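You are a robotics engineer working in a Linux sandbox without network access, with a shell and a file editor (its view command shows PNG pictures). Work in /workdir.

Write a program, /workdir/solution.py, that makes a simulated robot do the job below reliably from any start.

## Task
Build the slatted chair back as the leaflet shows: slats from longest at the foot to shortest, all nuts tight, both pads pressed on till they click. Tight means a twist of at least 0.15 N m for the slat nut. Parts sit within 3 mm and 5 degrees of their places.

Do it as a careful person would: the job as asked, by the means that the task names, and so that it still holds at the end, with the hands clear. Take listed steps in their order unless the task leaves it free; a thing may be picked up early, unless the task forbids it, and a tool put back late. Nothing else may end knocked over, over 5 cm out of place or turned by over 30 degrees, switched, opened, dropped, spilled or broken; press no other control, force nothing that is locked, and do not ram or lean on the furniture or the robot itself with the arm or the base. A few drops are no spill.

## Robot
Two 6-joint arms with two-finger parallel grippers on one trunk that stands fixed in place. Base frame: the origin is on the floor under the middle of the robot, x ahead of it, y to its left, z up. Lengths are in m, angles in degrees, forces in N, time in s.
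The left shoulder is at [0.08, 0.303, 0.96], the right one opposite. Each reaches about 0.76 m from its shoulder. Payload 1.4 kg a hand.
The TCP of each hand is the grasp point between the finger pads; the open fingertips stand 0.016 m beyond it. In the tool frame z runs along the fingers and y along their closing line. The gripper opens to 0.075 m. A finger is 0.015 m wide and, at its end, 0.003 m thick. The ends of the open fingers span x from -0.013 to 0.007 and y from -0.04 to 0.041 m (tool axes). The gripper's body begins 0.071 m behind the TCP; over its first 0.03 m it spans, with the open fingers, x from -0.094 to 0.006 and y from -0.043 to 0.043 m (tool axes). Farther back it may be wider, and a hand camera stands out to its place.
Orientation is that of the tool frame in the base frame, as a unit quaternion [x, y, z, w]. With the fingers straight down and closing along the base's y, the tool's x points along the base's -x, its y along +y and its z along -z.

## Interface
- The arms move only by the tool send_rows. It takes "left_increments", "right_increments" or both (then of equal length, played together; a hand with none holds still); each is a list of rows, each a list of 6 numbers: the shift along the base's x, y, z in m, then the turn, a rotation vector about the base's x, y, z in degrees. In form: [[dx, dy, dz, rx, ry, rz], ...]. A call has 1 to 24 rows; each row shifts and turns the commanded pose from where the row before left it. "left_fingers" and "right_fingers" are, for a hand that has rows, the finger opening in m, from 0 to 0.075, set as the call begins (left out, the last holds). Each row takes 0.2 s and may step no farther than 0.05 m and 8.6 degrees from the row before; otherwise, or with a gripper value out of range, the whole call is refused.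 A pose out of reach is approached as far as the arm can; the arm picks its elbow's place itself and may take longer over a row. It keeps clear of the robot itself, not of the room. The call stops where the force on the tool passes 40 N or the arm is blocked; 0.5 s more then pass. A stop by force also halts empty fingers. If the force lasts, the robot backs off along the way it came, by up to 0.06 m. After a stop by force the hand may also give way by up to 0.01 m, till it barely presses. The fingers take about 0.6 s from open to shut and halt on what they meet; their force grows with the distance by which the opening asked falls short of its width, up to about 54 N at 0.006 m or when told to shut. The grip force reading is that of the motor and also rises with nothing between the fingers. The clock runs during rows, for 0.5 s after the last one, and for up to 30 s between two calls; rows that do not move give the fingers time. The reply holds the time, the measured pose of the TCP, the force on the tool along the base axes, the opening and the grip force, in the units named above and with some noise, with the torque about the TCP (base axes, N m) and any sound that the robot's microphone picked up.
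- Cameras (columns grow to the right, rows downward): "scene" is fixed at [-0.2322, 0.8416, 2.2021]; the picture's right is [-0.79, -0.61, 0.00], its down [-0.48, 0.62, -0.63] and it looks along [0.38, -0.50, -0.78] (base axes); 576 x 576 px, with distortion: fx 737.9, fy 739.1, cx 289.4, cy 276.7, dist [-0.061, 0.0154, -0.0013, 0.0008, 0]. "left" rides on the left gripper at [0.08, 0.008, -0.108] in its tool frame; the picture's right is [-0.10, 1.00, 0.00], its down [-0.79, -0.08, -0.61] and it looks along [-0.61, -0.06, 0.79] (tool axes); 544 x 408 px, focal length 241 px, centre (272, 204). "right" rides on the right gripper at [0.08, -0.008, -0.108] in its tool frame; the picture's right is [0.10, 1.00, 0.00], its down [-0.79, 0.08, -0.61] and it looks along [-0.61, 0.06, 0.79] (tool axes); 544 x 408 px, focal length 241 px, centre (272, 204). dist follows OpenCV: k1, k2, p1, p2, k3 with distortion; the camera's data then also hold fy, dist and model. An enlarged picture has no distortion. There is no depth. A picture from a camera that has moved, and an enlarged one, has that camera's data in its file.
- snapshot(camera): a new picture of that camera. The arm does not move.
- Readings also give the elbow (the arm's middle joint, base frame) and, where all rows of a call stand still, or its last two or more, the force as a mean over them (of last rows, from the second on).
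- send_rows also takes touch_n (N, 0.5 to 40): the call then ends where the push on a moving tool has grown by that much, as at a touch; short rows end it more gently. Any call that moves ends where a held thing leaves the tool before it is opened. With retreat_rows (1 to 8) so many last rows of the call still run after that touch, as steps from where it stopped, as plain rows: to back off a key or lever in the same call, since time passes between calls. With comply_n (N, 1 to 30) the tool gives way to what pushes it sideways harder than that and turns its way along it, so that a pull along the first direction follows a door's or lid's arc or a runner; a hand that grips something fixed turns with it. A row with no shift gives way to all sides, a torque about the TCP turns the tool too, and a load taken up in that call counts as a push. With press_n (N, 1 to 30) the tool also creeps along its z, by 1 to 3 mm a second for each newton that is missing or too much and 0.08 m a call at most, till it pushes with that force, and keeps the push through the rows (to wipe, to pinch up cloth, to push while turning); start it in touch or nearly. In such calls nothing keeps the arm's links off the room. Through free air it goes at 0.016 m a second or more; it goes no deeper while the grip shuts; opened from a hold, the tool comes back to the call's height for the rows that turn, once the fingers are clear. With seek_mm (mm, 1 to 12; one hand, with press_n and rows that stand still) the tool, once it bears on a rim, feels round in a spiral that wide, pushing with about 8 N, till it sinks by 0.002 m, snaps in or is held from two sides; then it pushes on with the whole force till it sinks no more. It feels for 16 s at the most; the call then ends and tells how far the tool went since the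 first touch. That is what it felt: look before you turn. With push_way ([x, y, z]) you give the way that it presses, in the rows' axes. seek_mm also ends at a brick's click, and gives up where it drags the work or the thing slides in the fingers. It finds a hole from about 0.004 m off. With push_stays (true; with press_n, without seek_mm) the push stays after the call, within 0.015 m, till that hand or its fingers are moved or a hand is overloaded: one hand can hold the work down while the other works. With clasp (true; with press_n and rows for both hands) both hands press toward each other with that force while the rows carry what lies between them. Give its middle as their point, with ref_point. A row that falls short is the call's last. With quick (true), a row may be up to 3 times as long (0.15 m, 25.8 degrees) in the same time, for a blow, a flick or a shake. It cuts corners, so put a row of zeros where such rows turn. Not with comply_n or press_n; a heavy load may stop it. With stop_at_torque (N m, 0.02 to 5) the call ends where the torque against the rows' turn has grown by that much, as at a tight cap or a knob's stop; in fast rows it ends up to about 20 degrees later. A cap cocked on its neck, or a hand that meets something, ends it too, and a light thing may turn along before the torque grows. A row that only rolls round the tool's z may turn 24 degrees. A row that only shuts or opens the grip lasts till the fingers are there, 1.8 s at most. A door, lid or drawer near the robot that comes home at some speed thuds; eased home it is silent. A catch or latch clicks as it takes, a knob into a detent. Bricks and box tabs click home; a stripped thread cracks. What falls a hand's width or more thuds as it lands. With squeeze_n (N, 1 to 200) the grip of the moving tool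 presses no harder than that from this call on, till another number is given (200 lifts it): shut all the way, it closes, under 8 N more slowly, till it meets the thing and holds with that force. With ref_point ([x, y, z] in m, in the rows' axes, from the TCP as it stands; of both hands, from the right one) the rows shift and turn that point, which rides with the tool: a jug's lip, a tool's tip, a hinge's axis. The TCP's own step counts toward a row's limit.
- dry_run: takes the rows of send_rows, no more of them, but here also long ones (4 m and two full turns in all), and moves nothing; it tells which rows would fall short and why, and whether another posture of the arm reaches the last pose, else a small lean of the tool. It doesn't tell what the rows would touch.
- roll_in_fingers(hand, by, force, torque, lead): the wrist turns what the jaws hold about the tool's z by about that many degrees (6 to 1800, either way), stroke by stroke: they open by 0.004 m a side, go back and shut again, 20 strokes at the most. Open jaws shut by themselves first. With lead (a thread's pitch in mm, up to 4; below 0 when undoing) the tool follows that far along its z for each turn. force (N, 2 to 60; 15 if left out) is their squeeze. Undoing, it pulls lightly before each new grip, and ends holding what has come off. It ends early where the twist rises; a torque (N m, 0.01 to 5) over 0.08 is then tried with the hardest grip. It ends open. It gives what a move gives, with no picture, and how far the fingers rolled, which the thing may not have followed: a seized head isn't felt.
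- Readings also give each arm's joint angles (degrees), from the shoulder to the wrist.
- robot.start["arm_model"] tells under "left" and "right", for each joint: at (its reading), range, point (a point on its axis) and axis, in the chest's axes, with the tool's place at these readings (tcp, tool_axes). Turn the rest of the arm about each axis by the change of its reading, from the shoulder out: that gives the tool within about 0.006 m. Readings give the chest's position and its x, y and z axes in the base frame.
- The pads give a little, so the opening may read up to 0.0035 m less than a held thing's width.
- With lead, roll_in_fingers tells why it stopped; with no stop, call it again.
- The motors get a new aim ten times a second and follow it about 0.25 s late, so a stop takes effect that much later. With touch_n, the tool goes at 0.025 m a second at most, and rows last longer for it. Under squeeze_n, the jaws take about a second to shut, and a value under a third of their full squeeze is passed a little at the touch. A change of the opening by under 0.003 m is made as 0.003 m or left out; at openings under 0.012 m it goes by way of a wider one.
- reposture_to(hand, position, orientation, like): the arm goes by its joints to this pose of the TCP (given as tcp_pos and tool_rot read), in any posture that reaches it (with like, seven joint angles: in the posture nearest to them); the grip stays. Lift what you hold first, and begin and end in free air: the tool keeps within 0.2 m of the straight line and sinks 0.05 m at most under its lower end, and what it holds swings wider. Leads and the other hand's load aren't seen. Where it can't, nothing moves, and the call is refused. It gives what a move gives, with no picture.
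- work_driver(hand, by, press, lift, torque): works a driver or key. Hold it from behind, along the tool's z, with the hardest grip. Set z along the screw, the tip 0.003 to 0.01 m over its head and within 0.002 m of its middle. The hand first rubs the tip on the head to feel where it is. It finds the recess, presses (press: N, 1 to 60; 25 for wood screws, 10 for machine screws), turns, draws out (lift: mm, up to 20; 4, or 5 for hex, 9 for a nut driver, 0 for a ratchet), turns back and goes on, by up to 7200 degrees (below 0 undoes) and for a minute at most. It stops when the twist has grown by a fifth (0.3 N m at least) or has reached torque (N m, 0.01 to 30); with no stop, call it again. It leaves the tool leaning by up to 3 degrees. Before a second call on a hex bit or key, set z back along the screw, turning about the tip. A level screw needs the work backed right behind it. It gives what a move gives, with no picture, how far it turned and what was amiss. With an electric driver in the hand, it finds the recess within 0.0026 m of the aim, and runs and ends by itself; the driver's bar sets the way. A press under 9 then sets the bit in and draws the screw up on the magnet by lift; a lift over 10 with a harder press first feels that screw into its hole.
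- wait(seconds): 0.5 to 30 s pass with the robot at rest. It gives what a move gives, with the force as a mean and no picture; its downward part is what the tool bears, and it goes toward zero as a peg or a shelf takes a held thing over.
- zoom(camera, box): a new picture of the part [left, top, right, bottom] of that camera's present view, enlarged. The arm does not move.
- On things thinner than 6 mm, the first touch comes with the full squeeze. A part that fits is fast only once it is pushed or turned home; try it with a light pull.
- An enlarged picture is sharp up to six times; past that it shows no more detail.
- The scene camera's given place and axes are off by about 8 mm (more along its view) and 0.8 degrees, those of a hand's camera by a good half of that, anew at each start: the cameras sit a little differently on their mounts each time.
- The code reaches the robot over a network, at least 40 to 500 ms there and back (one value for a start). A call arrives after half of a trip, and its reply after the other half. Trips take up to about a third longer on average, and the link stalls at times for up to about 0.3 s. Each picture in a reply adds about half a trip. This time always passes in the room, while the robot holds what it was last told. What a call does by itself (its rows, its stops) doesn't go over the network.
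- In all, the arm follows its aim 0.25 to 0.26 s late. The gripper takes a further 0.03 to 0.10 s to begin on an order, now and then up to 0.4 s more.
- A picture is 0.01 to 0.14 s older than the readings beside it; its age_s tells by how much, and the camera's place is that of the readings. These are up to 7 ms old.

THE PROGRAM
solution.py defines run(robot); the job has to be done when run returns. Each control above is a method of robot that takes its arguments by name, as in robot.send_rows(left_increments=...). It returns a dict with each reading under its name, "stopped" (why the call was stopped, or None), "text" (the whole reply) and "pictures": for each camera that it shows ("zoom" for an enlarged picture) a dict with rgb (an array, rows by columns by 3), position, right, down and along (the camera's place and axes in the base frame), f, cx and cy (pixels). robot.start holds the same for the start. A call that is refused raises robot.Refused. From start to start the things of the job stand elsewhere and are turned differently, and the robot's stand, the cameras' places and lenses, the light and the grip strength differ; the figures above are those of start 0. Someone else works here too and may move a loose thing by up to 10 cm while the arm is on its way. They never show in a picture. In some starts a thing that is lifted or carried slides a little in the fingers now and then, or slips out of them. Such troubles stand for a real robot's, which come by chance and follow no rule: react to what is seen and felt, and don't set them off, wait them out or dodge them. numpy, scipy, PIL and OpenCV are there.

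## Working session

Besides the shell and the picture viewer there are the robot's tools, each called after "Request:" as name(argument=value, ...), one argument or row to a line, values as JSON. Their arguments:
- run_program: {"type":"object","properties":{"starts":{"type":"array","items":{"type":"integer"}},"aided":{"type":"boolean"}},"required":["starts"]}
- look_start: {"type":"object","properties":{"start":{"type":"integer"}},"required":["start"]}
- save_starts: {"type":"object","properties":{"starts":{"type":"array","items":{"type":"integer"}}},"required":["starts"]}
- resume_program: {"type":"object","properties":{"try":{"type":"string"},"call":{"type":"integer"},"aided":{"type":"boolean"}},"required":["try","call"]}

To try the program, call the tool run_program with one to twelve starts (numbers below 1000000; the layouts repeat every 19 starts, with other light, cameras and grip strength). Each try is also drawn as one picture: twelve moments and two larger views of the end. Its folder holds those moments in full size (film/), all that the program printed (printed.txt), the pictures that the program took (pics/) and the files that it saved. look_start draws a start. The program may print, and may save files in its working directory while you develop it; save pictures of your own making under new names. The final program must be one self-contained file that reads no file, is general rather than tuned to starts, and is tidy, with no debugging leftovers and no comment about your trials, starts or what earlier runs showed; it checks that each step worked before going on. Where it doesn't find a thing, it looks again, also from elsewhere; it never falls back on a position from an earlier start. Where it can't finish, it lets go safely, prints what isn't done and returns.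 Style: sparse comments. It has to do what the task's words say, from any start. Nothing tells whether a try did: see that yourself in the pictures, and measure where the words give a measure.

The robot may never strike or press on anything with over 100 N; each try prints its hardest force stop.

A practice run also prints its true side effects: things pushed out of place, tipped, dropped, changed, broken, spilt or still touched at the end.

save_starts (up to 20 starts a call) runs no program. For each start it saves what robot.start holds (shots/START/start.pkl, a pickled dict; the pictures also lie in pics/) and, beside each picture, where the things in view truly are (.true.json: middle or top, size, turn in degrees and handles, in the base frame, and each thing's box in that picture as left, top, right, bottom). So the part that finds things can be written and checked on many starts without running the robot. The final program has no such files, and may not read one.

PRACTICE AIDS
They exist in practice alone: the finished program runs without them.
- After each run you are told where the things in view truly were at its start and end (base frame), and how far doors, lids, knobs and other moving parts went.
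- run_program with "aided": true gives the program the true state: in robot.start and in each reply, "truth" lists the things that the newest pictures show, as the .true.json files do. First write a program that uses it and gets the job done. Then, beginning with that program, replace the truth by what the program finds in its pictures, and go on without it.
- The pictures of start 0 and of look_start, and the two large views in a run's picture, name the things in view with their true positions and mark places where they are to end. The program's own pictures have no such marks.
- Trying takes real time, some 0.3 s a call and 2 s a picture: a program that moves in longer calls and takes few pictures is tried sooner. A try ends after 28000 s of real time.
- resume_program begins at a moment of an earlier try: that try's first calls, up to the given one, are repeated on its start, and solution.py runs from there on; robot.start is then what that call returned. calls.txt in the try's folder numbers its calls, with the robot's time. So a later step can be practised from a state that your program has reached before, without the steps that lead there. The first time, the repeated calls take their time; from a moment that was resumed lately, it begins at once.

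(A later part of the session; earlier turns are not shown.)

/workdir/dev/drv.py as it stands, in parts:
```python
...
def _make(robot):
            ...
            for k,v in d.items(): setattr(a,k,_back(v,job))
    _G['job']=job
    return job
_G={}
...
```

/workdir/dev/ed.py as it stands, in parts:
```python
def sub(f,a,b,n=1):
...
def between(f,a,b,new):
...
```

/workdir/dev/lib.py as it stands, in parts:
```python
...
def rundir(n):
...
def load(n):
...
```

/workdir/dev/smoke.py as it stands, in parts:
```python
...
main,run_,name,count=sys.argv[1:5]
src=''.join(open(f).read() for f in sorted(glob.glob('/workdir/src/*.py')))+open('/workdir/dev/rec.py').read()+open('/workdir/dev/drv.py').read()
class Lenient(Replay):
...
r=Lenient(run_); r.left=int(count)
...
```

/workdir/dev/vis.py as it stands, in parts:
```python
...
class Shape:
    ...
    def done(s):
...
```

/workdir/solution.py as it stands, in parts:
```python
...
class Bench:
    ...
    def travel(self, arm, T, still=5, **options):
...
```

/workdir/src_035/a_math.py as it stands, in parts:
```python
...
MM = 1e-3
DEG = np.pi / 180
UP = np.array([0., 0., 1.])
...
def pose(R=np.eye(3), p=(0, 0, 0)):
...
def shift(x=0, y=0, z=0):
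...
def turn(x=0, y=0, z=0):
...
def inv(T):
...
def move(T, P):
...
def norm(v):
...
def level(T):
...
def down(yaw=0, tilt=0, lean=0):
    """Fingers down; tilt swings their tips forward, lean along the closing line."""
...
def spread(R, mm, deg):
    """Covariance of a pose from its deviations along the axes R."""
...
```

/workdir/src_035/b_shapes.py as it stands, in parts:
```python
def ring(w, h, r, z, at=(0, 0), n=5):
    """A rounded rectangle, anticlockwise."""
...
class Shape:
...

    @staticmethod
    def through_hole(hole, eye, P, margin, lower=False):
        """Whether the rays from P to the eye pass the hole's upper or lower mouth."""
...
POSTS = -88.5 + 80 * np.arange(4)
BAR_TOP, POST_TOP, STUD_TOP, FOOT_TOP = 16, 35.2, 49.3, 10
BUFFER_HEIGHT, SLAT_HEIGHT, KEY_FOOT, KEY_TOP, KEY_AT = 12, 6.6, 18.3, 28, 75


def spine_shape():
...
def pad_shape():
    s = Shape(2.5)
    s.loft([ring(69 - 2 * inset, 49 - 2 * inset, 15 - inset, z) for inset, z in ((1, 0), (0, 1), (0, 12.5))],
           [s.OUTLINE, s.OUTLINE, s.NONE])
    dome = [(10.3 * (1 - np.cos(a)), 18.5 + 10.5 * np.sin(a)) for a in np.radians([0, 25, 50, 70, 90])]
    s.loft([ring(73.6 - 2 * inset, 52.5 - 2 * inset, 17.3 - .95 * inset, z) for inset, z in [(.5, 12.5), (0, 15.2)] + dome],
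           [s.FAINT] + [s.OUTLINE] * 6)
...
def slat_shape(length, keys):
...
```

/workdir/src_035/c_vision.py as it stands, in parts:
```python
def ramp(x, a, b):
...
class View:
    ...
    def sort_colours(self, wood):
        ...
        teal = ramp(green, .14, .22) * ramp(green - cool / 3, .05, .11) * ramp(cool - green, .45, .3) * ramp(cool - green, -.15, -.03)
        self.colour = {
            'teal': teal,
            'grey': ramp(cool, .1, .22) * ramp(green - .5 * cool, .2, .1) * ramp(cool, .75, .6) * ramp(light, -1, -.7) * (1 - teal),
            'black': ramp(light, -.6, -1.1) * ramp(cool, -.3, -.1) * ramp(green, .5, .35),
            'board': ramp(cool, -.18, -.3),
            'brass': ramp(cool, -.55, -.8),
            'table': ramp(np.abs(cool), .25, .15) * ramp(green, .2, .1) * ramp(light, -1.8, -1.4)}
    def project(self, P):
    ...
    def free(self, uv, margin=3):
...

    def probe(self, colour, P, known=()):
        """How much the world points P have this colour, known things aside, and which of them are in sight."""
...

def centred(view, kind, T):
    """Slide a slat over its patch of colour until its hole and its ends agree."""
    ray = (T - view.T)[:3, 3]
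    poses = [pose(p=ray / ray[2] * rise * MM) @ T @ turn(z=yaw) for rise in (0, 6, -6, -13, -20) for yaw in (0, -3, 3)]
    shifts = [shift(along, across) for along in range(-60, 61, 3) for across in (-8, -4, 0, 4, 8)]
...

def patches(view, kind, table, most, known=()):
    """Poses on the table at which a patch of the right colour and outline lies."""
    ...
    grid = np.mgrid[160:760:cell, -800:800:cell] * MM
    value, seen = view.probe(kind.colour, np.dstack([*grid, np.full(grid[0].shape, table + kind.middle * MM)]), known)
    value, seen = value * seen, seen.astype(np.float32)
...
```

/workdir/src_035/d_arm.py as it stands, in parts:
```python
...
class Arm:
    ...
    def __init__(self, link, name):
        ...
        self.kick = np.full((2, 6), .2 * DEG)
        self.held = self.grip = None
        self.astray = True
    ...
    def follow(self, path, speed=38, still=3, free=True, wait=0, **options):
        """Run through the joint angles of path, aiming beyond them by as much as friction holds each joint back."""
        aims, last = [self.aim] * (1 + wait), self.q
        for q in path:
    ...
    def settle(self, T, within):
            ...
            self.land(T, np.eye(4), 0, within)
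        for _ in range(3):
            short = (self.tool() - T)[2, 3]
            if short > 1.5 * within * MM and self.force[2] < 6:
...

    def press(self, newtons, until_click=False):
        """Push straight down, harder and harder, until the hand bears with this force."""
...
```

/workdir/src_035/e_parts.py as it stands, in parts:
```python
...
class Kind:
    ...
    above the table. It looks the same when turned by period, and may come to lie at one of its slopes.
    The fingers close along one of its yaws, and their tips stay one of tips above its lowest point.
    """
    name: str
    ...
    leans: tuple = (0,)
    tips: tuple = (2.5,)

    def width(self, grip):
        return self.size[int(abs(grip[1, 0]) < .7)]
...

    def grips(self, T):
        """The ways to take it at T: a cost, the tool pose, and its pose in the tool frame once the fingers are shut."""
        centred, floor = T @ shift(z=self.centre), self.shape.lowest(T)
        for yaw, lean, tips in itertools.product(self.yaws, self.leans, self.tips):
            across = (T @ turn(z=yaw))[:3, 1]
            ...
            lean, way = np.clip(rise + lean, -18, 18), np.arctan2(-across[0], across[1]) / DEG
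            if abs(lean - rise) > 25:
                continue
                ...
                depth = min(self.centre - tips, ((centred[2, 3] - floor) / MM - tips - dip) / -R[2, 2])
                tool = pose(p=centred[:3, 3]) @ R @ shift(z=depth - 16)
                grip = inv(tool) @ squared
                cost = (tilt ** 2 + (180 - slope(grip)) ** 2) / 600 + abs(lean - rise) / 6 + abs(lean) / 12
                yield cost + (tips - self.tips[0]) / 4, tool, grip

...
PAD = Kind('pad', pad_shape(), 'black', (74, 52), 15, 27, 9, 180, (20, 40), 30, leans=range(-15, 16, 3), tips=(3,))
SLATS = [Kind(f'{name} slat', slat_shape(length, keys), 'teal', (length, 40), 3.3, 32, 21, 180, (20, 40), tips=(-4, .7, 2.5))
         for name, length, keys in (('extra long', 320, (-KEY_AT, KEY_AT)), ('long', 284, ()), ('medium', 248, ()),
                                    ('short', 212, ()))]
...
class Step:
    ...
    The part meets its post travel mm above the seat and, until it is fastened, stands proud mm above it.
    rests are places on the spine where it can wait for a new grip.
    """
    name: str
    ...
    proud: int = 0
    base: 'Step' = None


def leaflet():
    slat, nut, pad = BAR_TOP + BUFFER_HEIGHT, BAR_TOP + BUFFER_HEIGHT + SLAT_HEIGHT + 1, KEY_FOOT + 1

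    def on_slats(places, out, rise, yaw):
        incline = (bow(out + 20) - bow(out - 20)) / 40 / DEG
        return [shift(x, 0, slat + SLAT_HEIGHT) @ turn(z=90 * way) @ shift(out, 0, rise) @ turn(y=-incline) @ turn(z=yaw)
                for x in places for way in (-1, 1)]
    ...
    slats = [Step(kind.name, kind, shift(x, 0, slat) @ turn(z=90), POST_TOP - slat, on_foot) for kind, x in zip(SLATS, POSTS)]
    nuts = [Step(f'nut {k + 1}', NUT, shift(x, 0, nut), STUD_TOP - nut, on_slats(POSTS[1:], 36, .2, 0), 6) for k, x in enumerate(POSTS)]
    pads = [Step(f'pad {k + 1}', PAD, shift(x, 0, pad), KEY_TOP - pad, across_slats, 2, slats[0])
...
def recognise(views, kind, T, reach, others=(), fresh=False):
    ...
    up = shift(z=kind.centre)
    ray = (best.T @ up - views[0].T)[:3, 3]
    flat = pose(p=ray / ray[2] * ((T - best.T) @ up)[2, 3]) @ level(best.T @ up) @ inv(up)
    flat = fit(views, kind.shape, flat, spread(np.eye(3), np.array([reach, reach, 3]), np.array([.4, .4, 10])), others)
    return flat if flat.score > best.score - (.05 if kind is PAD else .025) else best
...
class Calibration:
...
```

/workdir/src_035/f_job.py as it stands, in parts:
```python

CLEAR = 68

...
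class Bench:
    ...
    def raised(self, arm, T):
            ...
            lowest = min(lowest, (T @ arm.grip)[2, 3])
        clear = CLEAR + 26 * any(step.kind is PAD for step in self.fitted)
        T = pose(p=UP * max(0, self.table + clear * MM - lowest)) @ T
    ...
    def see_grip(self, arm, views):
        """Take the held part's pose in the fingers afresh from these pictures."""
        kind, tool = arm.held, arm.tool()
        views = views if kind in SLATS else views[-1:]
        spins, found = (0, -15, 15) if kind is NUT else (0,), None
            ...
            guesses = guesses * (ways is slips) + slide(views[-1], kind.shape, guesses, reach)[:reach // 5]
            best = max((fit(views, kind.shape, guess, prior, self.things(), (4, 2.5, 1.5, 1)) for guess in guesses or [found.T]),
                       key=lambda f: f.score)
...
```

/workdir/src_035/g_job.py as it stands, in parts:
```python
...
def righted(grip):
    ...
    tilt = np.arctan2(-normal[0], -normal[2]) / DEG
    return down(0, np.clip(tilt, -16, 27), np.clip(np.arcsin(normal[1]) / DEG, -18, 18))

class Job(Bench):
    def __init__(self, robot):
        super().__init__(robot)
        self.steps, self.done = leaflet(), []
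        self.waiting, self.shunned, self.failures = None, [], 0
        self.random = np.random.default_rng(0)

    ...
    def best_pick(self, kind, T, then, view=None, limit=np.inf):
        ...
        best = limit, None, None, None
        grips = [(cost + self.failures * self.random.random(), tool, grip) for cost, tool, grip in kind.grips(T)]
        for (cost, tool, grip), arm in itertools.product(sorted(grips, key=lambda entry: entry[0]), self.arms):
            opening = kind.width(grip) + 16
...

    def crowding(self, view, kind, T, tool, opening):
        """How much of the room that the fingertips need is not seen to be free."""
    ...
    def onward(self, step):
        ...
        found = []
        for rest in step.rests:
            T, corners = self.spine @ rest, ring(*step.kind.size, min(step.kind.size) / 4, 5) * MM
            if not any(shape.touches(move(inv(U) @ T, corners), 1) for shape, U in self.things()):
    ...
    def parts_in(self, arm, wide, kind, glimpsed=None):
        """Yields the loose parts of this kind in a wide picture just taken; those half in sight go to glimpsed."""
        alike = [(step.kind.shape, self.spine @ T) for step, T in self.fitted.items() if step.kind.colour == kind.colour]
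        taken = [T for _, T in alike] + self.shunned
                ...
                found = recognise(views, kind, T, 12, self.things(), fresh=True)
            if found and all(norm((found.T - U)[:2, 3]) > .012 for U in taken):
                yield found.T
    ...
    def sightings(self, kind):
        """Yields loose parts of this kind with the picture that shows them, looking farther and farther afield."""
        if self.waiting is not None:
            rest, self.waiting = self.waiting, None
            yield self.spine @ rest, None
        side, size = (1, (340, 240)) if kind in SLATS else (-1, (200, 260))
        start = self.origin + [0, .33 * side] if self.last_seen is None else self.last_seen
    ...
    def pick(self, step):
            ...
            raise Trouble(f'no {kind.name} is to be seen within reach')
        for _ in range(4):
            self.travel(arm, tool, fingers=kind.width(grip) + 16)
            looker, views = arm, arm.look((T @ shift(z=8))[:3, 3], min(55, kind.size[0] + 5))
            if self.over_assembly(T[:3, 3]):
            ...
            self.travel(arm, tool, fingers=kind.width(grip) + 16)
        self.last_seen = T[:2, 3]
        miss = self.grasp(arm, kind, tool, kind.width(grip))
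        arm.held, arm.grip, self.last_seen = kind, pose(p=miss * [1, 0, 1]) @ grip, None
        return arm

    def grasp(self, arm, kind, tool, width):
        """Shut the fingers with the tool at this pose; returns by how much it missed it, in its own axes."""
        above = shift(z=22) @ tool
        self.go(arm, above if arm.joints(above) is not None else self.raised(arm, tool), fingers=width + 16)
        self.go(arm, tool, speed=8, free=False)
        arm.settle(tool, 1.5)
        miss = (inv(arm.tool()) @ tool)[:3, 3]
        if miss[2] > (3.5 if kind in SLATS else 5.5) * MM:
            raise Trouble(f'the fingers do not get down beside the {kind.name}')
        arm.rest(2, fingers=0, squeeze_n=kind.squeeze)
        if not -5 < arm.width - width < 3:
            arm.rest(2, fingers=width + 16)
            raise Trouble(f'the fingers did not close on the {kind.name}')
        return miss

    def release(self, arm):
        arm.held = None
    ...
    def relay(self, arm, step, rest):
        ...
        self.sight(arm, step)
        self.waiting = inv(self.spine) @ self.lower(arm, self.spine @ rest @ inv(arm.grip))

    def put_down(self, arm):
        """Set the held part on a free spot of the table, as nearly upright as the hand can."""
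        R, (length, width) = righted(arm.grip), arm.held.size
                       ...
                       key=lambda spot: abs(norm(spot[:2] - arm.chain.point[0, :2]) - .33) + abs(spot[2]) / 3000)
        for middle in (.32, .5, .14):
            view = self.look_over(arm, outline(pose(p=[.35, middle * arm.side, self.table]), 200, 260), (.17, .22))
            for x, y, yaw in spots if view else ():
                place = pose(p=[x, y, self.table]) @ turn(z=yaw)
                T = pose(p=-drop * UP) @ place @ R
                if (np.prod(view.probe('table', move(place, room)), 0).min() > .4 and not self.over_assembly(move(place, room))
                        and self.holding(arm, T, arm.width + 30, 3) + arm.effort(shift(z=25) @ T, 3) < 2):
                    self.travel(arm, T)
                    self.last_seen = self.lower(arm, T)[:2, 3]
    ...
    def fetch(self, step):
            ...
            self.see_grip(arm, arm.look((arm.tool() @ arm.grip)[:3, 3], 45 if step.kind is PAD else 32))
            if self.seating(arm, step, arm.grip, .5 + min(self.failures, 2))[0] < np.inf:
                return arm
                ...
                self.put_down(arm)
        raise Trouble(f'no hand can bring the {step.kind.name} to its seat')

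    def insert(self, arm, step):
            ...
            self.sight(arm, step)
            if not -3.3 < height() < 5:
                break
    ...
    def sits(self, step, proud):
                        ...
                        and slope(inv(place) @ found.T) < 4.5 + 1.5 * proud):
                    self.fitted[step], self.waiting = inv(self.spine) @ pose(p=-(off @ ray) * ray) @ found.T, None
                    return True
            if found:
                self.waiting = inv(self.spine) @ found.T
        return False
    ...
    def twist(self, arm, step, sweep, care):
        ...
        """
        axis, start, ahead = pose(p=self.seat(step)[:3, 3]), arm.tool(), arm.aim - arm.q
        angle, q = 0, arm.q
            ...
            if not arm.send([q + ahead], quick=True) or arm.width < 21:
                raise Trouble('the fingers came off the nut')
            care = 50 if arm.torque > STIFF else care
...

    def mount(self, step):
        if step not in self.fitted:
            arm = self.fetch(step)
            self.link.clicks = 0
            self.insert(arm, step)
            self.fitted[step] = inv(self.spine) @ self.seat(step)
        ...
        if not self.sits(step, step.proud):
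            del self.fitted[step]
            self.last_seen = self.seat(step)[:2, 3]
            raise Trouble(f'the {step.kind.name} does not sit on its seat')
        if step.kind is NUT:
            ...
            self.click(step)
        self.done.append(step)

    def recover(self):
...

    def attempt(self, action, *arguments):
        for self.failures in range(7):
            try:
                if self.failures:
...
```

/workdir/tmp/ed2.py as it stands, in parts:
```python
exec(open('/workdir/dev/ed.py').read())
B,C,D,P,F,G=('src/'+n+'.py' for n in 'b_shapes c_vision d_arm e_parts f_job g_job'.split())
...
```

View /workdir/tmp/a.png

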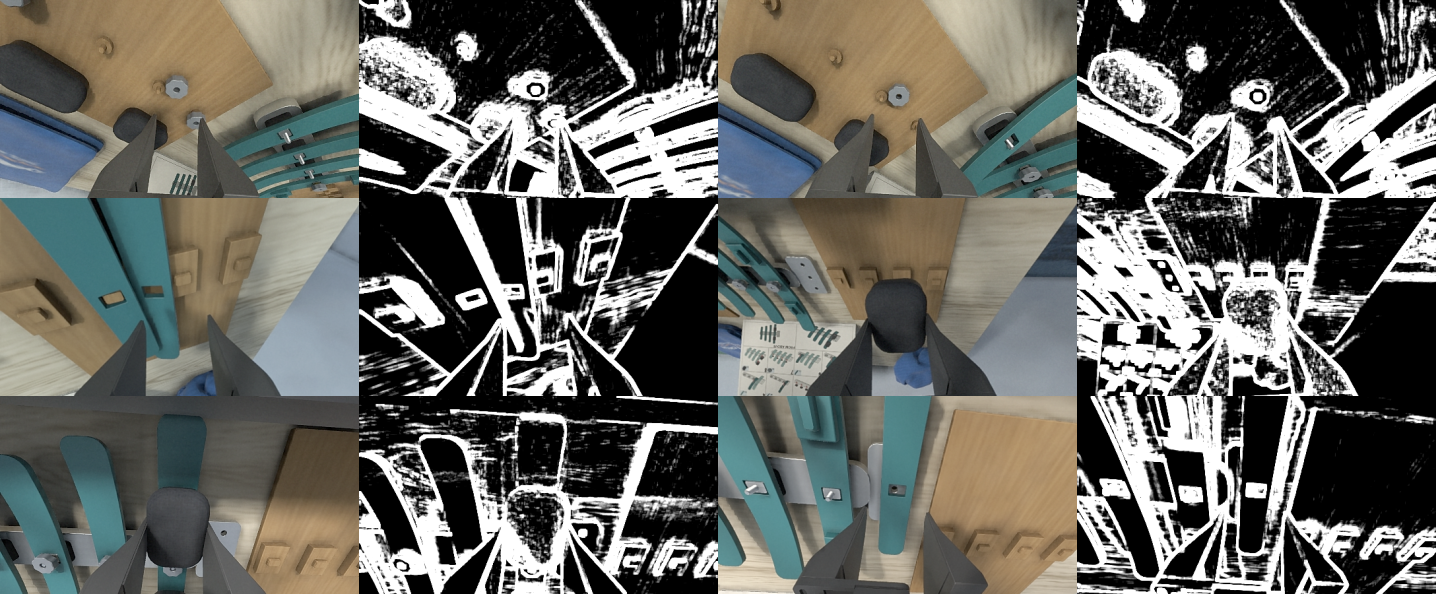

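```bash
cd /workdir && cat dev/ed.py && python3 - <<'E'
exec(open('/workdir/dev/ed.py').read())
# pad shape
sub('src/b_shapes.py',"ring(69 - 2 * inset, 49 - 2 * inset, 15 - inset, z)","ring(71.2 - 2 * inset, 50.2 - 2 * inset, 15.4 - inset, z)")
sub('src/b_shapes.py',"(10.3 * (1 - np.cos(a)), 18.5 + 10.5 * np.sin(a))","(10.5 * (1 - np.cos(a)), 18 + 11 * np.sin(a))")
sub('src/b_shapes.py',"ring(73.6 - 2 * inset, 52.5 - 2 * inset, 17.3 - .95 * inset, z)","ring(75.4 - 2 * inset, 53.8 - 2 * inset, 17.7 - .95 * inset, z)")
# vision
sub('src/c_vision.py',"""        self.colour = {
""","""        board, rough = ramp(cool, -.18, -.3), cv2.morphologyEx(light, cv2.MORPH_GRADIENT, np.ones((5, 5)))
        self.colour = {
""")
sub('src/c_vision.py',"""            'board': ramp(cool, -.18, -.3),
""","""            'board': board,
            'bare board': board * ramp(rough, .22, .14),
""")
between('src/c_vision.py',"    def probe(self","    @staticmethod\n    def strength",'''    def probe(self, colour, P, ignored=0):
        """How much the world points P have this colour, and which of them are in sight."""
        uv = self.project(move(inv(self.T), P))
        value = self.sample(uv.reshape(-1, uv.shape[-2], 2), self.colour[colour] * (1 - ignored))
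        return value.reshape(uv.shape[:-1]), self.free(uv, 1)

    def paint(self, layers):
        """An image in which each of the shapes, at its pose, has its value; later ones cover earlier ones."""
        image = np.zeros_like(self.mask)
        for shape, T, value in layers:
            for corners in shape.corners:
                ahead = move(inv(self.T) @ T, corners)
                ahead[:, 2] = np.maximum(ahead[:, 2], .01)
                cv2.fillConvexPoly(image, cv2.convexHull(self.project(ahead).round().astype(np.int32)), int(value))
        return image

''')
sub('src/c_vision.py',"def patches(view, kind, table, most, known=()):","def patches(view, kind, table, most, ignored=0):")
sub('src/c_vision.py',"table + kind.middle * MM)]), known)","table + kind.middle * MM)]), ignored)")
# arm
sub('src/d_arm.py',"self.held = self.grip = None","self.held = self.grip = self.first_grip = None")
sub('src/d_arm.py',"aims, last = [self.aim] * (1 + wait), self.q","aims, last = [self.aim] + [self.q + self.bias] * wait, self.q")
between('src/d_arm.py',"        for _ in range(3):\n            short","    def press(",'''        last = np.inf
        for _ in range(7):
            short = (self.tool() - T)[2, 3]
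            if short < 1.5 * within * MM or self.force[2] > 6:
                break
            at_rest, last = last - short < .5 * MM, short
            self.send([self.aim - np.eye(6)[1] * at_rest * .7 * short / self.jacobian(np.eye(4))[2, 1]] * 3)

''')
# parts
sub('src/e_parts.py',"""    The fingers close along one of its yaws, and their tips stay one of tips above its lowest point.
""","""    The fingers close along one of its yaws, at one of offsets along it, with their tips one of tips above its lowest point.
""")
sub('src/e_parts.py',"    tips: tuple = (2.5,)\n","    tips: tuple = (2.5,)\n    offsets: tuple = (0,)\n")
sub('src/e_parts.py',"def grips(self, T):","def grips(self, T, table):")
sub('src/e_parts.py',"for yaw, lean, tips in itertools.product(self.yaws, self.leans, self.tips):","for yaw, lean, tips, offset in itertools.product(self.yaws, self.leans, self.tips, self.offsets):")
sub('src/e_parts.py',"if abs(lean - rise) > 25:","if abs(lean - rise) > 25 or (tips < 0 and floor < table + 15 * MM):")
sub('src/e_parts.py',"tool = pose(p=centred[:3, 3]) @ R @ shift(z=depth - 16)","tool = pose(p=(centred @ shift(offset))[:3, 3]) @ R @ shift(z=depth - 16)")
sub('src/e_parts.py',"yield cost + (tips - self.tips[0]) / 4, tool, grip","yield cost + (tips - self.tips[0]) / 4 + abs(offset) / 6, tool, grip")
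sub('src/e_parts.py',"""SLATS = [Kind(f'{name} slat', slat_shape(length, keys), 'teal', (length, 40), 3.3, 32, 21, 180, (20, 40), tips=(-4, .7, 2.5))""",
"""SLATS = [Kind(f'{name} slat', slat_shape(length, keys), 'teal', (length, 40), 3.3, 32, 21, 180, (20, 40),
              tips=(-4, .7, 2.5), offsets=(0, -42, 42))""")
sub('src/e_parts.py',"""    rests are places on the spine where it can wait for a new grip.
""","""    rests are places on the spine where it can wait for a new grip; under is the step whose part it fastens.
""")
sub('src/e_parts.py',"    base: 'Step' = None\n","    base: 'Step' = None\n    under: 'Step' = None\n")
sub('src/e_parts.py',"on_slats(POSTS[1:], 36, .2, 0), 6) for k, x in enumerate(POSTS)]","on_slats(POSTS[1:], 36, .2, 0), 6, under=slats[k])\n            for k, x in enumerate(POSTS)]")
# bench
sub('src/f_job.py',"CLEAR = 68","CLEAR = 78")
sub('src/f_job.py',"clear = CLEAR + 26 * any(","clear = CLEAR + 12 * bool(arm.held) + 16 * any(")
between('src/f_job.py',"        kind, tool = arm.held, arm.tool()\n","            best = max((fit(views, kind.shape, guess",'''        kind, tool, found = arm.held, arm.tool(), None
        views, spins = views if kind in SLATS else views[-1:], (0, -15, 15) if kind is NUT else (0,)
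        near = [arm.grip] + [shift(x, 0, z) @ arm.grip for x in (-4, 4) for z in (-5, 5) if kind is PAD]
        slid = [shift(x, 0, z) @ arm.first_grip for x in (-4, 4) for z in (0, 5, 10, 15)]
        swung = [shift(z=8) @ turn(roll, swing) @ shift(z=-8) @ arm.first_grip
                 for roll in range(-20, 21, 10) for swing in range(-36, 37, 6)]
        for grips in (near, slid, swung):
            reach, sway = (22, (6, 8)) if grips is swung else (8, (2, 1.5 if kind is PAD else 8))
            prior = spread(tool, np.array([4, .8, 4]), np.array([*sway, 10 if kind is NUT else 1.5]))
            guesses = [tool @ grip @ turn(z=spin) for grip in grips for spin in spins]
            guesses = guesses * (grips is not swung) + slide(views[-1], kind.shape, guesses, reach)[:reach // 5]
''')
# job
f='src/g_job.py'
sub(f,"""        self.steps, self.done = leaflet(), []
        self.waiting, self.shunned, self.failures = None, [], 0
""","""        self.steps, self.done = leaflet(), set()
        self.waiting, self.shunned, self.balked, self.failures = {}, [], [], 0
""")
sub(f,"""        grips = [(cost + self.failures * self.random.random(), tool, grip) for cost, tool, grip in kind.grips(T)]
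""","""        grips = [(cost + self.misgiving(tool), tool, grip) for cost, tool, grip in kind.grips(T, self.table)]
""")
sub(f,"""    def crowding(self""",'''    def misgiving(self, tool):
        """After failures, a cost that steers the hand to other grips."""
        alike = sum((T[:3, 1] @ tool[:3, 1]) ** 2 for T in self.balked if norm((T - tool)[:2, 3]) < .025)
        return 9 * alike + self.failures * self.random.random()

    def crowding(self''')
sub(f,"for rest in step.rests:\n","for rest in () if self.waiting else step.rests:\n")
between(f,"        alike = [(step.kind.shape","            if found and all(norm((found.T - U)",'''        kinds = [SPINE] + [step.kind for step in self.fitted]
        layers = [(shape, T, other.colour == kind.colour) for other, (shape, T) in zip(kinds, self.things())]
        taken = [T for _, T, alike in layers[1:] if alike] + self.shunned
        guesses = [centred(wide, kind, T) if kind in SLATS else T for T in patches(wide, kind, self.table, 10, wide.paint(layers))]
        higher = [along_sight(wide, T, SLAT_TOP - kind.rest) for T in guesses]
        guesses += [T for T in higher if self.over_assembly(T[:3, 3])]
        if self.last_seen is not None:
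            guesses.sort(key=lambda T: norm(T[:2, 3] - self.last_seen))
        for T in guesses:
            found = None
            if any(norm((T - U)[:2, 3]) < .02 for U in taken):
                continue
            if colour_match(wide, kind, T, self.things(), 0) > (.35 if kind is NUT else .5):
                views = [wide, arm.zoom(wide, (T @ shift(z=8))[:3, 3], min(70, kind.size[0] + 10))]
                found = recognise(views, kind, T, 12, self.things(), fresh=True)
''')
sub('src/c_vision.py','''def centred(view, kind, T):
    """Slide a slat over its patch of colour until its hole and its ends agree."""
    ray = (T - view.T)[:3, 3]
    poses = [pose(p=ray / ray[2] * rise * MM) @ T @ turn(z=yaw) for''','''def along_sight(view, T, rise):
    """The pose T moved along its line of sight until it is rise mm higher."""
    ray = (T - view.T)[:3, 3]
    return pose(p=ray / ray[2] * rise * MM) @ T


def centred(view, kind, T):
    """Slide a slat over its patch of colour until its hole and its ends agree."""
    poses = [along_sight(view, T, rise) @ turn(z=yaw) for''')
sub('src/e_parts.py','''    ray = (best.T @ up - views[0].T)[:3, 3]
    flat = pose(p=ray / ray[2] * ((T - best.T) @ up)[2, 3]) @ level(best.T @ up) @ inv(up)
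''','''    flat = along_sight(views[0], level(best.T @ up), ((T - best.T) @ up)[2, 3] / MM) @ inv(up)
''')
sub('src/b_shapes.py',"KEY_AT = 12, 6.6, 18.3, 28, 75\n","KEY_AT = 12, 6.6, 18.3, 28, 75\nSLAT_TOP = BAR_TOP + BUFFER_HEIGHT + SLAT_HEIGHT\n")
sub('src/e_parts.py',"BAR_TOP + BUFFER_HEIGHT + SLAT_HEIGHT + 1, KEY_FOOT","SLAT_TOP + 1, KEY_FOOT")
sub('src/e_parts.py',"shift(x, 0, slat + SLAT_HEIGHT)","shift(x, 0, SLAT_TOP)")
sub(f,"""        if self.waiting is not None:
            rest, self.waiting = self.waiting, None
            yield self.spine @ rest, None
""","""        if kind in self.waiting:
            yield self.spine @ self.waiting.pop(kind), None
""")
sub(f,"""        self.last_seen = T[:2, 3]
        miss = self.grasp(arm, kind, tool, kind.width(grip))
        arm.held, arm.grip, self.last_seen = kind, pose(p=miss * [1, 0, 1]) @ grip, None
        return arm
""",'''        self.last_seen = T[:2, 3]
        if kind in SLATS and self.balked and (neighbour := self.neighbour(step, T)):
            return self.pick(neighbour)
        self.balked.append(tool)
        miss = self.grasp(arm, kind, tool, kind.width(grip))
        self.balked.pop()
        arm.held, self.last_seen = kind, None
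        arm.grip = arm.first_grip = pose(p=miss * [1, 0, 1]) @ grip
        return arm

    def neighbour(self, step, T):
        """The step of a later slat that lies against the slat at T, if there is one."""
        arm = self.arms[int(T[1, 3] < 0)]
        wide = self.look_over(arm, outline(T, 300, 140), (.17, .22, .27), fingers=0)
        for other in self.steps[self.steps.index(step) + 1:] if wide else ():
            if other.kind in SLATS and other.kind not in self.waiting:
                for U in self.parts_in(arm, wide, other.kind):
                    if np.abs(move(inv(U), (T @ shift(z=3))[:3, 3])[:2] / [.15, .05]).max() < 1:
                        return other
        return None
''')
sub(f,"self.waiting = inv(self.spine) @ self.lower(","self.waiting[step.kind] = inv(self.spine) @ self.lower(")
sub(f,"on a free spot of the table, as nearly","on a free spot of the table or of a board, as nearly")
sub(f,"""        for middle in (.32, .5, .14):
            view = self.look_over(arm, outline(pose(p=[.35, middle * arm.side, self.table]), 200, 260), (.17, .22))
            for x, y, yaw in spots if view else ():
                place = pose(p=[x, y, self.table]) @ turn(z=yaw)
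                T = pose(p=-drop * UP) @ place @ R
                if (np.prod(view.probe('table', move(place, room)), 0).min() > .4 and not self.over_assembly(move(place, room))
                        and self.holding(arm, T, arm.width + 30, 3) + arm.effort(shift(z=25) @ T, 3) < 2):
""","""        for middle in (.32, .5, .14):
            view = self.look_over(arm, outline(pose(p=[.35, middle * arm.side, self.table]), 200, 260), (.17, .22))
            for (ground, height), (x, y, yaw) in itertools.product((('table', 0), ('bare board', 9)), spots) if view else ():
                place = pose(p=[x, y, self.table]) @ shift(z=height) @ turn(z=yaw)
                T = pose(p=-drop * UP) @ place @ R
                if (np.prod(view.probe(ground, move(place, room)), 0).min() > .4 and not self.over_assembly(move(place, room))
                        and self.holding(arm, T, arm.width + 30, 3) + arm.effort(shift(z=25) @ T, 3) < 2):
""")
sub(f,"return down(0, np.clip(tilt, -16, 27), np.clip(np.arcsin(normal[1]) / DEG, -18, 18))","return down(0, np.clip(tilt, -15, 26), np.clip(np.arcsin(normal[1]) / DEG, -18, 18))")
between(f,"            if self.seating(arm, step, arm.grip, .5 + min","        raise Trouble(f'no hand can bring",'''            if arm.held is step.kind and self.seating(arm, step, arm.grip, .5 + min(self.failures, 2))[0] < np.inf:
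                return arm
            owner = step if arm.held is step.kind else next(other for other in self.steps if other.kind is arm.held)
            cost, rest, *_ = self.relaying(arm, owner, arm.grip, self.onward(owner), 0)
            if cost < np.inf:
                self.relay(arm, owner, rest)
            else:
                self.put_down(arm)
''')
sub(f,"if not -3.3 < height() < 5:","if not -3.3 < height() < 7:")
sub(f,"""                    self.fitted[step], self.waiting = inv(self.spine) @ pose(p=-(off @ ray) * ray) @ found.T, None
""","""                    self.fitted[step] = inv(self.spine) @ pose(p=-(off @ ray) * ray) @ found.T
                    self.waiting.pop(step.kind, None)
""")
sub(f,"                self.waiting = inv(self.spine) @ found.T","                self.waiting[step.kind] = inv(self.spine) @ found.T")
between(f,"        axis, start, ahead = ","                raise Trouble('the fingers came off",'''        axis, start, angle, q = pose(p=self.seat(step)[:3, 3]), arm.tool(), 0, arm.q
        while angle < sweep:
            stride = min(4 if care > 0 else 12 if angle < 30 else 20, sweep - angle)
            angle, care = angle + stride, care - stride
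            if (q := arm.joints(axis @ shift(z=-1 - angle / 250) @ turn(z=-angle) @ inv(axis) @ start, q)) is None:
                break
            way = np.clip((q - arm.q) / (.2 * DEG), -1, 1)
            way[1] = 1  # the shoulder always bears down, so that a nut not yet on its thread is not lifted
            if not arm.send([q + arm.bias + arm.lag * way], quick=True) or arm.width < 21:
''')
sub(f,"""    def mount(self, step):
        if step not in self.fitted:
""","""    def mount(self, step):
        if step not in self.fitted:
            if step.under and not any(arm.held is step.kind for arm in self.arms):
                self.mount(step.under)
""")
sub(f,"            del self.fitted[step]\n","            del self.fitted[step]\n            self.done.discard(step)\n")
sub(f,"        self.done.append(step)\n","        self.done.add(step)\n")
sub(f,"""    def attempt(self, action, *arguments):
""","""    def attempt(self, action, *arguments):
        self.balked.clear()
""")
sub('dev/drv.py',"    _G['job']=job\n","        job.waiting=job.waiting if isinstance(job.waiting,dict) else {}; job.done=set(job.done)\n        for a in job.arms: a.first_grip=a.grip if a.first_grip is None else a.first_grip\n    _G['job']=job\n")
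E
python3 dev/build.py dev/e19.py; cat dev/smoke.py | head -30
```

```text
def sub(f,a,b,n=1):
    f='/workdir/'+f; s=open(f).read(); assert s.count(a)==n,(f,a,s.count(a)); open(f,'w').write(s.replace(a,b))
def between(f,a,b,new):
    f='/workdir/'+f; s=open(f).read(); assert s.count(a)==1,(f,a,s.count(a)); i=s.index(a); j=s.index(b,i) if b else len(s); open(f,'w').write(s[:i]+new+s[j:])
"""smoke.py main run checkpoint calls: runs the current code on logged replies (leniently matched) to catch exceptions"""
import sys,subprocess,shutil
exec(open('/workdir/dev/lib.py').read())
main,run_,name,count=sys.argv[1:5]
src=''.join(open(f).read() for f in sorted(glob.glob('/workdir/src/*.py')))+open('/workdir/dev/rec.py').read()+open('/workdir/dev/drv.py').read()
class Lenient(Replay):
    def __getattr__(s,name):
        def call(**k):
            s.left-=1
            n=next((i for i in range(s.n+1,len(s.L)) if s.L[i][0]==name and (name=='send_rows' or s.L[i][1].get('camera')==k.get('camera'))),None)
            if n is None or s.left<0: raise End('log ends')
            s.n=n; s.last=s.reply(n); return s.last
        return call
r=Lenient(run_); r.left=int(count)
if name!='-':
    st=[s for l in open(rundir(run_)+'/checkpoints.txt') for s in [eval(l,{'inf':1e999})] if s['name']==name][0]
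    r.n=st['n']; k=max(i for i in range(r.n+1) if 'left_tcp_pos' in r.L[i][2]); r.start=r.L[k][2]; src+=f'_STATE={st!r}\n'
src+=open(main).read(); os.chdir('/workdir/tmp'); open('trace.txt','w'); G={}
exec(compile(src,'program.py','exec'),G)
try: G['run'](r)
except End as e: print(e)
print(''.join(l[:140].rstrip()+'\n' for l in open('trace.txt') if 'change' not in l)[-int(sys.argv[5]) if len(sys.argv)>5 else -2500:])
```

```bash
cd /workdir && python3 - <<'E'
exec(open('/workdir/dev/ed.py').read())
f='src/g_job.py'
sub(f,"""        if kind in SLATS and self.balked and (neighbour := self.neighbour(step, T)):
            return self.pick(neighbour)
""","")
sub(f,"""        for _ in range(4):
            self.travel(arm, tool, fingers=kind.width(grip) + 16)
""","""        if kind in SLATS and self.balked and (neighbour := self.neighbour(step, T)):
            return self.pick(neighbour)
        for _ in range(4):
            self.travel(arm, tool, fingers=kind.width(grip) + 16)
""")
E
cat > dev/multi.py <<'E'
"""multi.py 'run|checkpoint|index|last step' ... -> solution.py that resumes any of these, chosen by the robot's time"""
import sys,glob
from lib import load,rundir,re
src=''.join(open(f).read() for f in sorted(glob.glob('/workdir/src/*.py')))+open('/workdir/dev/rec.py').read()+open('/workdir/dev/drv.py').read()
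S=[]
for a in sys.argv[1:]:
    run,name,index,last=a.split('|'); d=rundir(run)
    st=[s for l in open(d+'/checkpoints.txt') for s in [eval(l,{'inf':1e999})] if s['name']==name][int(index)]
    L=load(run); off=len(open(d+'/calls.txt').read().strip().split('\n'))-len(L) if '_STATES=' in open(d+'/solution.py').read() or '\n_STATE={' in open(d+'/solution.py').read() else 0
    st['time']=next(r['time'] for _,_,r in L[:max(1,st['n']-off+1)][::-1] if 'time' in r); st['last']=last; S.append(st); print('resume',d.split('/')[-1],'call',st['n'],'time',st['time'])
src+=f'_STATES={S!r}\n'+'''
@_guard
def _run(job):
    for step in job.steps:
        if step not in job.done: job.attempt(job.mount,step)
        if step.name==_STATE['last']: break
    job.leave()
def run(robot):
    global _STATE
    _STATE=min(_STATES,key=lambda s:abs(s['time']-robot.start['time']))
    _run(robot)
'''
compile(src,'solution.py','exec'); open('/workdir/solution.py','w').write(src)
E
python3 dev/smoke.py dev/e19.py 35_3 "long slat" 60 900; python3 dev/smoke.py dev/e19.py 35_8 "nut 2" 90 1500; for s in 6 12; do dev/tr.sh 35_$s 'sight:\|pushed\|landed' | grep -n "=====\|TROUBLE" | awk '/nut/{f=1} f' | cut -d: -f2- | head -14; done
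```

```text
Trying again: the spine is not where it was.
log ends
 376  642.5 ===== long slat
 378  647.3 look left [468.79 264.95] from [302.34 268.   961.01] yaw -0.4 slope 20.3
 379  647.3 recognise long slat 0.74 n 489 [465.34 380.66 761.79] yaw 0.5 slope 0.5 moved [ 5.76  1.01 -4.66  0.33  0.41  0.52]
 379  647.3 plan [465.34 380.66 761.79] yaw 0.5 slope 0.5 cost 0.7 ('left', 'tool yaw 1 tilt 0 lean 0')
 382  653.3 recognise long slat 0.82 n 297 [464.1  381.84 762.05] yaw 0.6 slope 0.2 moved [-1.24  1.18  0.25 -0.24 -0.24  0.12]
 382  653.3 plan [464.1  381.84 762.05] yaw 0.6 slope 0.2 cost 0.6 ('left', 'tool yaw 1 tilt 0 lean 0')
 384  658.1 pushed: miss [-0.29  1.82  1.15 -0.13  0.23  0.29] force [-0.16  0.18  1.11]
 385  659.9 grasp left miss [-0.17  1.6   0.85 -0.13  0.21  0.21] width 39.4
 388  662.1 insert left
 396  670.4 TROUBLE in see_spine : the spine is not where it was
 396  670.4 recover

log ends
 658  970.3 ===== nut 2
 658  970.3 ===== long slat

 454  790.2 ===== nut 1
 700 1139.9 ===== nut 2
 956 1498.5 ===== nut 3
1018 1598.2 TROUBLE in tighten : the fingers did not close on the nut
1021 1603.1 ===== nut 3
1032 1623.6 TROUBLE in mount : the nut does not sit on its seat
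1034 1627.0 ===== nut 3
1130 1768.7 TROUBLE in tighten : the fingers did not close on the nut
1133 1774.0 ===== nut 3
1144 1794.5 TROUBLE in mount : the nut does not sit on its seat
1146 1797.9 ===== nut 3
1441 2208.6 ===== nut 4
1551 2606.9 TROUBLE in pick : no nut is to be seen within reach
1553 2634.1 ===== nut 4
 486  746.5 ===== nut 1
 738 1059.7 ===== nut 2
 803 1154.8 TROUBLE in tighten : the fingers did not close on the nut
 806 1159.2 ===== nut 2
 817 1178.4 TROUBLE in mount : the nut does not sit on its seat
 819 1181.2 ===== nut 2
 887 1272.8 TROUBLE in tighten : the fingers did not close on the nut
 890 1277.5 ===== nut 2
 901 1297.0 TROUBLE in mount : the nut does not sit on its seat
 903 1299.7 ===== nut 2
 933 1341.6 TROUBLE in insert : the nut does not go on
 935 1344.2 ===== nut 2
 954 1363.4 TROUBLE in insert : the nut does not go on
 956 1366.2 ===== nut 2
```

```bash
cd /workdir && python3 dev/tt.py 35_6 nut 1000 1160 | cut -c1-70 | awk '$5>250 && $5<450' | tail -22;  python3 dev/tt.py 35_12 nut 790 905 | cut -c1-70 | tail -14; for s in 6 12; do grep -o "^{'name': '[a-z0-9 ]*', 'n': [0-9]*" runs/035_start$s/checkpoints.txt | cut -c10- | tr '\n' ' ' | grep -o "'nut 1.*" | cut -c1-900; done
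```

```text
1055 slat nut [ 439 -108  811    0    0] [0.804, 0.818]
838 slat nut [352 -64 807   0   0] [0.8, 0.814]
839 slat nut [352 -64 801   0   0] [0.793, 0.808]
863 slat nut [351 -64 793   0   0] [0.786, 0.8]
874 slat nut [353 -58 801   0   2] [0.793, 0.808]
875 slat nut [358 -58 802   0   2] [0.794, 0.809]
876 slat nut [358 -61 801   0   2] [0.794, 0.809]
878 slat nut [356 -62 802   0   2] [0.794, 0.809]
879 slat nut [355 -64 798   0   2] [0.791, 0.805]
880 slat nut [354 -62 796   0   2] [0.789, 0.804]
881 slat nut [355 -64 796   0   2] [0.789, 0.804]
884 slat nut [348 -49 789   0  68] [0.772, 0.806]
886 slat nut [350 -51 788   0  90] [0.771, 0.805]
887 slat nut [349 -54 788   0  88] [0.771, 0.805]
889 slat nut [349 -53 788   0  90] [0.771, 0.805]
'nut 1', 'n': 454 'insert nut 1', 'n': 469 'tighten nut 1', 'n': 490 'nut 2', 'n': 700 'insert nut 2', 'n': 713 'tighten nut 2', 'n': 733 'nut 3', 'n': 956 'insert nut 3', 'n': 971 'tighten nut 3', 'n': 992 'recover', 'n': 1018 'nut 3', 'n': 1021 'recover', 'n': 1032 'nut 3', 'n': 1034 'insert nut 3', 'n': 1054 'tighten nut 3', 'n': 1078 'recover', 'n': 1130 'nut 3', 'n': 1133 'recover', 'n': 1144 'nut 3', 'n': 1146 'insert nut 3', 'n': 1168 'tighten nut 3', 'n': 1210 'nut 4', 'n': 1441 'recover', 'n': 1551 'nut 4', 'n': 1553 'recover', 'n': 1674 'nut 4', 'n': 1676 'recover', 'n': 1802 'nut 4', 'n': 1804 'recover', 'n': 1940 'nut 4', 'n': 1942 'recover', 'n': 2065 'nut 4', 'n': 2067 'recover', 'n': 2193 'nut 4', 'n': 2195 
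'nut 1', 'n': 486 'insert nut 1', 'n': 499 'tighten nut 1', 'n': 519 'nut 2', 'n': 738 'insert nut 2', 'n': 753 'tighten nut 2', 'n': 775 'recover', 'n': 803 'nut 2', 'n': 806 'recover', 'n': 817 'nut 2', 'n': 819 'insert nut 2', 'n': 833 'tighten nut 2', 'n': 852 'recover', 'n': 887 'nut 2', 'n': 890 'recover', 'n': 901 'nut 2', 'n': 903 'insert nut 2', 'n': 917 'recover', 'n': 933 'nut 2', 'n': 935 'insert nut 2', 'n': 937 'recover', 'n': 954 'nut 2', 'n': 956 'insert nut 2', 'n': 958 
```

```bash
cd /workdir/dev && python3 multi.py '35_3|medium slat|1|short slat' '35_12|nut 2|4|nut 2' '35_7|pad 1|0|pad 2' '35_0|nut 1|0|nut 1'
```

```text
resume 035_start3 call 435 time 728.5
resume 035_start12 call 903 time 1299.7
resume 035_start7 call 1567 time 2506.6
resume 035_start0 call 408 time 781.4
```

Request:
resume_program(
  try="035_start3",
  call=435,
  aided=true,
)

```text
start 3: the program ran to its end; ended at 985 s after 150 calls; force stops 0; side effects: none; picture: runs/036_start3/film.png
truly, at the start (base frame, m): backrest spine middle [0.466, -0.072, 0.764], turned -90.0 degrees; rubber buffer middle [0.371, -0.496, 0.746], turned 73.0 degrees; extra long slat middle [0.466, 0.163, 0.778], turned -90.0 degrees; rubber buffer middle [0.367, -0.345, 0.746], turned 179.0 degrees; long slat middle [0.466, 0.373, 0.774], turned -90.0 degrees; rubber buffer middle [0.395, -0.429, 0.746], turned 131.0 degrees; medium slat middle [0.466, 0.303, 0.772], turned -90.0 degrees; rubber buffer middle [0.466, -0.503, 0.755], turned -90.0 degrees; short slat middle [0.466, 0.233, 0.769], turned -90.0 degrees; slat nut middle [0.529, -0.311, 0.762], turned -90.0 degrees; slat nut middle [0.529, -0.375, 0.762], turned -90.0 degrees; slat nut middle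 [0.529, -0.439, 0.762], turned -90.0 degrees; slat nut middle [0.529, -0.503, 0.762], turned -90.0 degrees; lumbar pad middle [0.603, -0.347, 0.763], turned 0.0 degrees; lumbar pad middle [0.603, -0.467, 0.763], turned 0.0 degrees; slat board middle [0.466, 0.268, 0.753], turned -90.0 degrees
truly, at the end (base frame, m): backrest spine middle [0.331, -0.07, 0.764], turned -91.0 degrees; rubber buffer middle [0.329, -0.222, 0.762], turned 89.0 degrees; extra long slat middle [0.331, 0.019, 0.785], turned -90.0 degrees; rubber buffer middle [0.329, -0.142, 0.762], turned -91.0 degrees; long slat middle [0.33, -0.062, 0.781], turned -90.0 degrees; rubber buffer middle [0.332, 0.018, 0.762], turned -91.0 degrees; medium slat middle [0.33, -0.141, 0.779], turned -91.0 degrees; rubber buffer middle [0.331, -0.062, 0.762], turned -90.0 degrees; short slat middle [0.328, -0.221, 0.776], turned -91.0 degrees; slat nut middle [0.529, -0.311, 0.762], turned -90.0 degrees; slat nut middle [0.529, -0.375, 0.762], turned -90.0 degrees; slat nut middle [0.529, -0.439, 0.762], turned -90.0 degrees; slat nut middle [0.529, -0.503, 0.762], turned -90.0 degrees; lumbar pad middle [0.603, -0.347, 0.763], turned 0.0 degrees; lumbar pad middle [0.603, -0.467, 0.763], turned 0.0 degrees; buffer board middle [0.541, -0.407, 0.751], turned -90.0 degrees
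Trying again: the fingers do not get down beside the medium slat.
```

Request:
resume_program(
  try="035_start12",
  call=903,
  aided=true,
)

```text
start 12: the program ran to its end; ended at 1512 s after 170 calls; force stops 0; side effects: back nut0 is still touched; back nut2 is still touched; picture: runs/037_start12/film.png
truly, at the start (base frame, m): backrest spine middle [0.395, -0.072, 0.764], turned -90.0 degrees; rubber buffer middle [0.312, -0.371, 0.746], turned 12.0 degrees; extra long slat middle [0.395, 0.163, 0.778], turned -90.0 degrees; rubber buffer middle [0.346, -0.312, 0.746], turned 100.0 degrees; long slat middle [0.395, 0.373, 0.774], turned -90.0 degrees; rubber buffer middle [0.352, -0.433, 0.752], turned 17.0 degrees; medium slat middle [0.395, 0.303, 0.772], turned -90.0 degrees; rubber buffer middle [0.395, -0.503, 0.755], turned -90.0 degrees; short slat middle [0.395, 0.233, 0.769], turned -90.0 degrees; slat nut middle [0.458, -0.311, 0.762], turned -90.0 degrees; slat nut middle [0.458, -0.375, 0.762], turned -90.0 degrees; slat nut middle [0.458, -0.439, 0.762], turned -90.0 degrees; slat nut middle [0.458, -0.503, 0.762], turned -90.0 degrees; lumbar pad middle [0.532, -0.347, 0.763], turned 0.0 degrees; lumbar pad middle [0.532, -0.467, 0.763], turned 0.0 degrees; slat board middle [0.395, 0.268, 0.753], turned -90.0 degrees
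truly, at the end (base frame, m): backrest spine middle [0.35, -0.072, 0.764], turned -90.0 degrees; rubber buffer middle [0.349, -0.144, 0.762], turned 89.0 degrees; extra long slat middle [0.351, 0.016, 0.785], turned -93.0 degrees; rubber buffer middle [0.351, 0.016, 0.762], turned 89.0 degrees; long slat middle [0.349, -0.063, 0.781], turned -90.0 degrees; rubber buffer middle [0.348, -0.224, 0.762], turned 90.0 degrees; medium slat middle [0.349, -0.144, 0.779], turned -91.0 degrees; rubber buffer middle [0.35, -0.064, 0.762], turned -90.0 degrees; short slat middle [0.348, -0.223, 0.776], turned -91.0 degrees; slat nut middle [0.348, -0.049, 0.788], turned 162.0 degrees; slat nut middle [0.351, 0.016, 0.783], turned -46.0 degrees; slat nut middle [0.354, -0.06, 0.807], turned -1.0 degrees; slat nut middle [0.357, -0.024, 0.763], turned -140.0 degrees; lumbar pad middle [0.533, -0.346, 0.763], turned 0.0 degrees; lumbar pad middle [0.532, -0.466, 0.763], turned 0.0 degrees; backrest leaflet middle [0.686, -0.071, 0.873], turned -90.0 degrees
Trying again: the nut does not go on.
Trying again: the nut does not go on.
Trying again: the nut does not go on.
Trying again: the nut does not go on.
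Trying again: the nut does not go on.
Trying again: the nut does not go on.
Trying again: the nut does not go on.
FAILED Trouble('it went wrong too often')
```

Request:
resume_program(
  try="035_start7",
  call=1567,
  aided=true,
)

```text
start 7: the program ran to its end; ended at 3132 s after 382 calls; force stops 0; side effects: none; picture: runs/038_start7/film.png
truly, at the start (base frame, m): backrest spine middle [0.358, 0.11, 0.764], turned -94.0 degrees; rubber buffer middle [0.36, -0.216, 0.755], turned -167.0 degrees; extra long slat middle [0.36, 0.34, 0.778], turned -90.0 degrees; rubber buffer middle [0.266, -0.237, 0.746], turned -170.0 degrees; long slat middle [0.36, 0.55, 0.774], turned -90.0 degrees; rubber buffer middle [0.3, -0.166, 0.746], turned 155.0 degrees; medium slat middle [0.36, 0.48, 0.772], turned -90.0 degrees; rubber buffer middle [0.36, -0.326, 0.755], turned -90.0 degrees; short slat middle [0.36, 0.41, 0.769], turned -90.0 degrees; slat nut middle [0.423, -0.134, 0.762], turned -90.0 degrees; slat nut middle [0.406, -0.185, 0.756], turned -141.0 degrees; slat nut middle [0.423, -0.262, 0.762], turned -90.0 degrees; slat nut middle [0.423, -0.326, 0.762], turned -90.0 degrees; lumbar pad middle [0.497, -0.17, 0.763], turned 0.0 degrees; lumbar pad middle [0.497, -0.29, 0.763], turned 0.0 degrees; buffer board middle [0.435, -0.23, 0.751], turned -90.0 degrees
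truly, at the end (base frame, m): backrest spine middle [0.354, 0.108, 0.764], turned -93.0 degrees; rubber buffer middle [0.351, 0.036, 0.762], turned -94.0 degrees; extra long slat middle [0.359, 0.196, 0.785], turned -92.0 degrees; rubber buffer middle [0.347, -0.044, 0.762], turned -93.0 degrees; long slat middle [0.355, 0.116, 0.781], turned -93.0 degrees; medium slat middle [0.351, 0.037, 0.779], turned -94.0 degrees; rubber buffer middle [0.355, 0.117, 0.762], turned -93.0 degrees; short slat middle [0.346, -0.044, 0.776], turned -93.0 degrees; slat nut middle [0.355, 0.116, 0.783], turned -49.0 degrees; slat nut middle [0.346, -0.044, 0.783], turned -92.0 degrees; slat nut middle [0.359, 0.196, 0.783], turned -46.0 degrees; slat nut middle [0.351, 0.036, 0.783], turned -44.0 degrees; lumbar pad middle [0.434, 0.194, 0.803], turned 88.0 degrees; lumbar pad middle [0.284, 0.198, 0.803], turned -92.0 degrees; slat board middle [0.36, 0.445, 0.753], turned -90.0 degrees; buffer board middle [0.433, -0.228, 0.751], turned -90.0 degrees
Trying again: the pad slipped out of the left hand.
Trying again: the pad does not go on.
```

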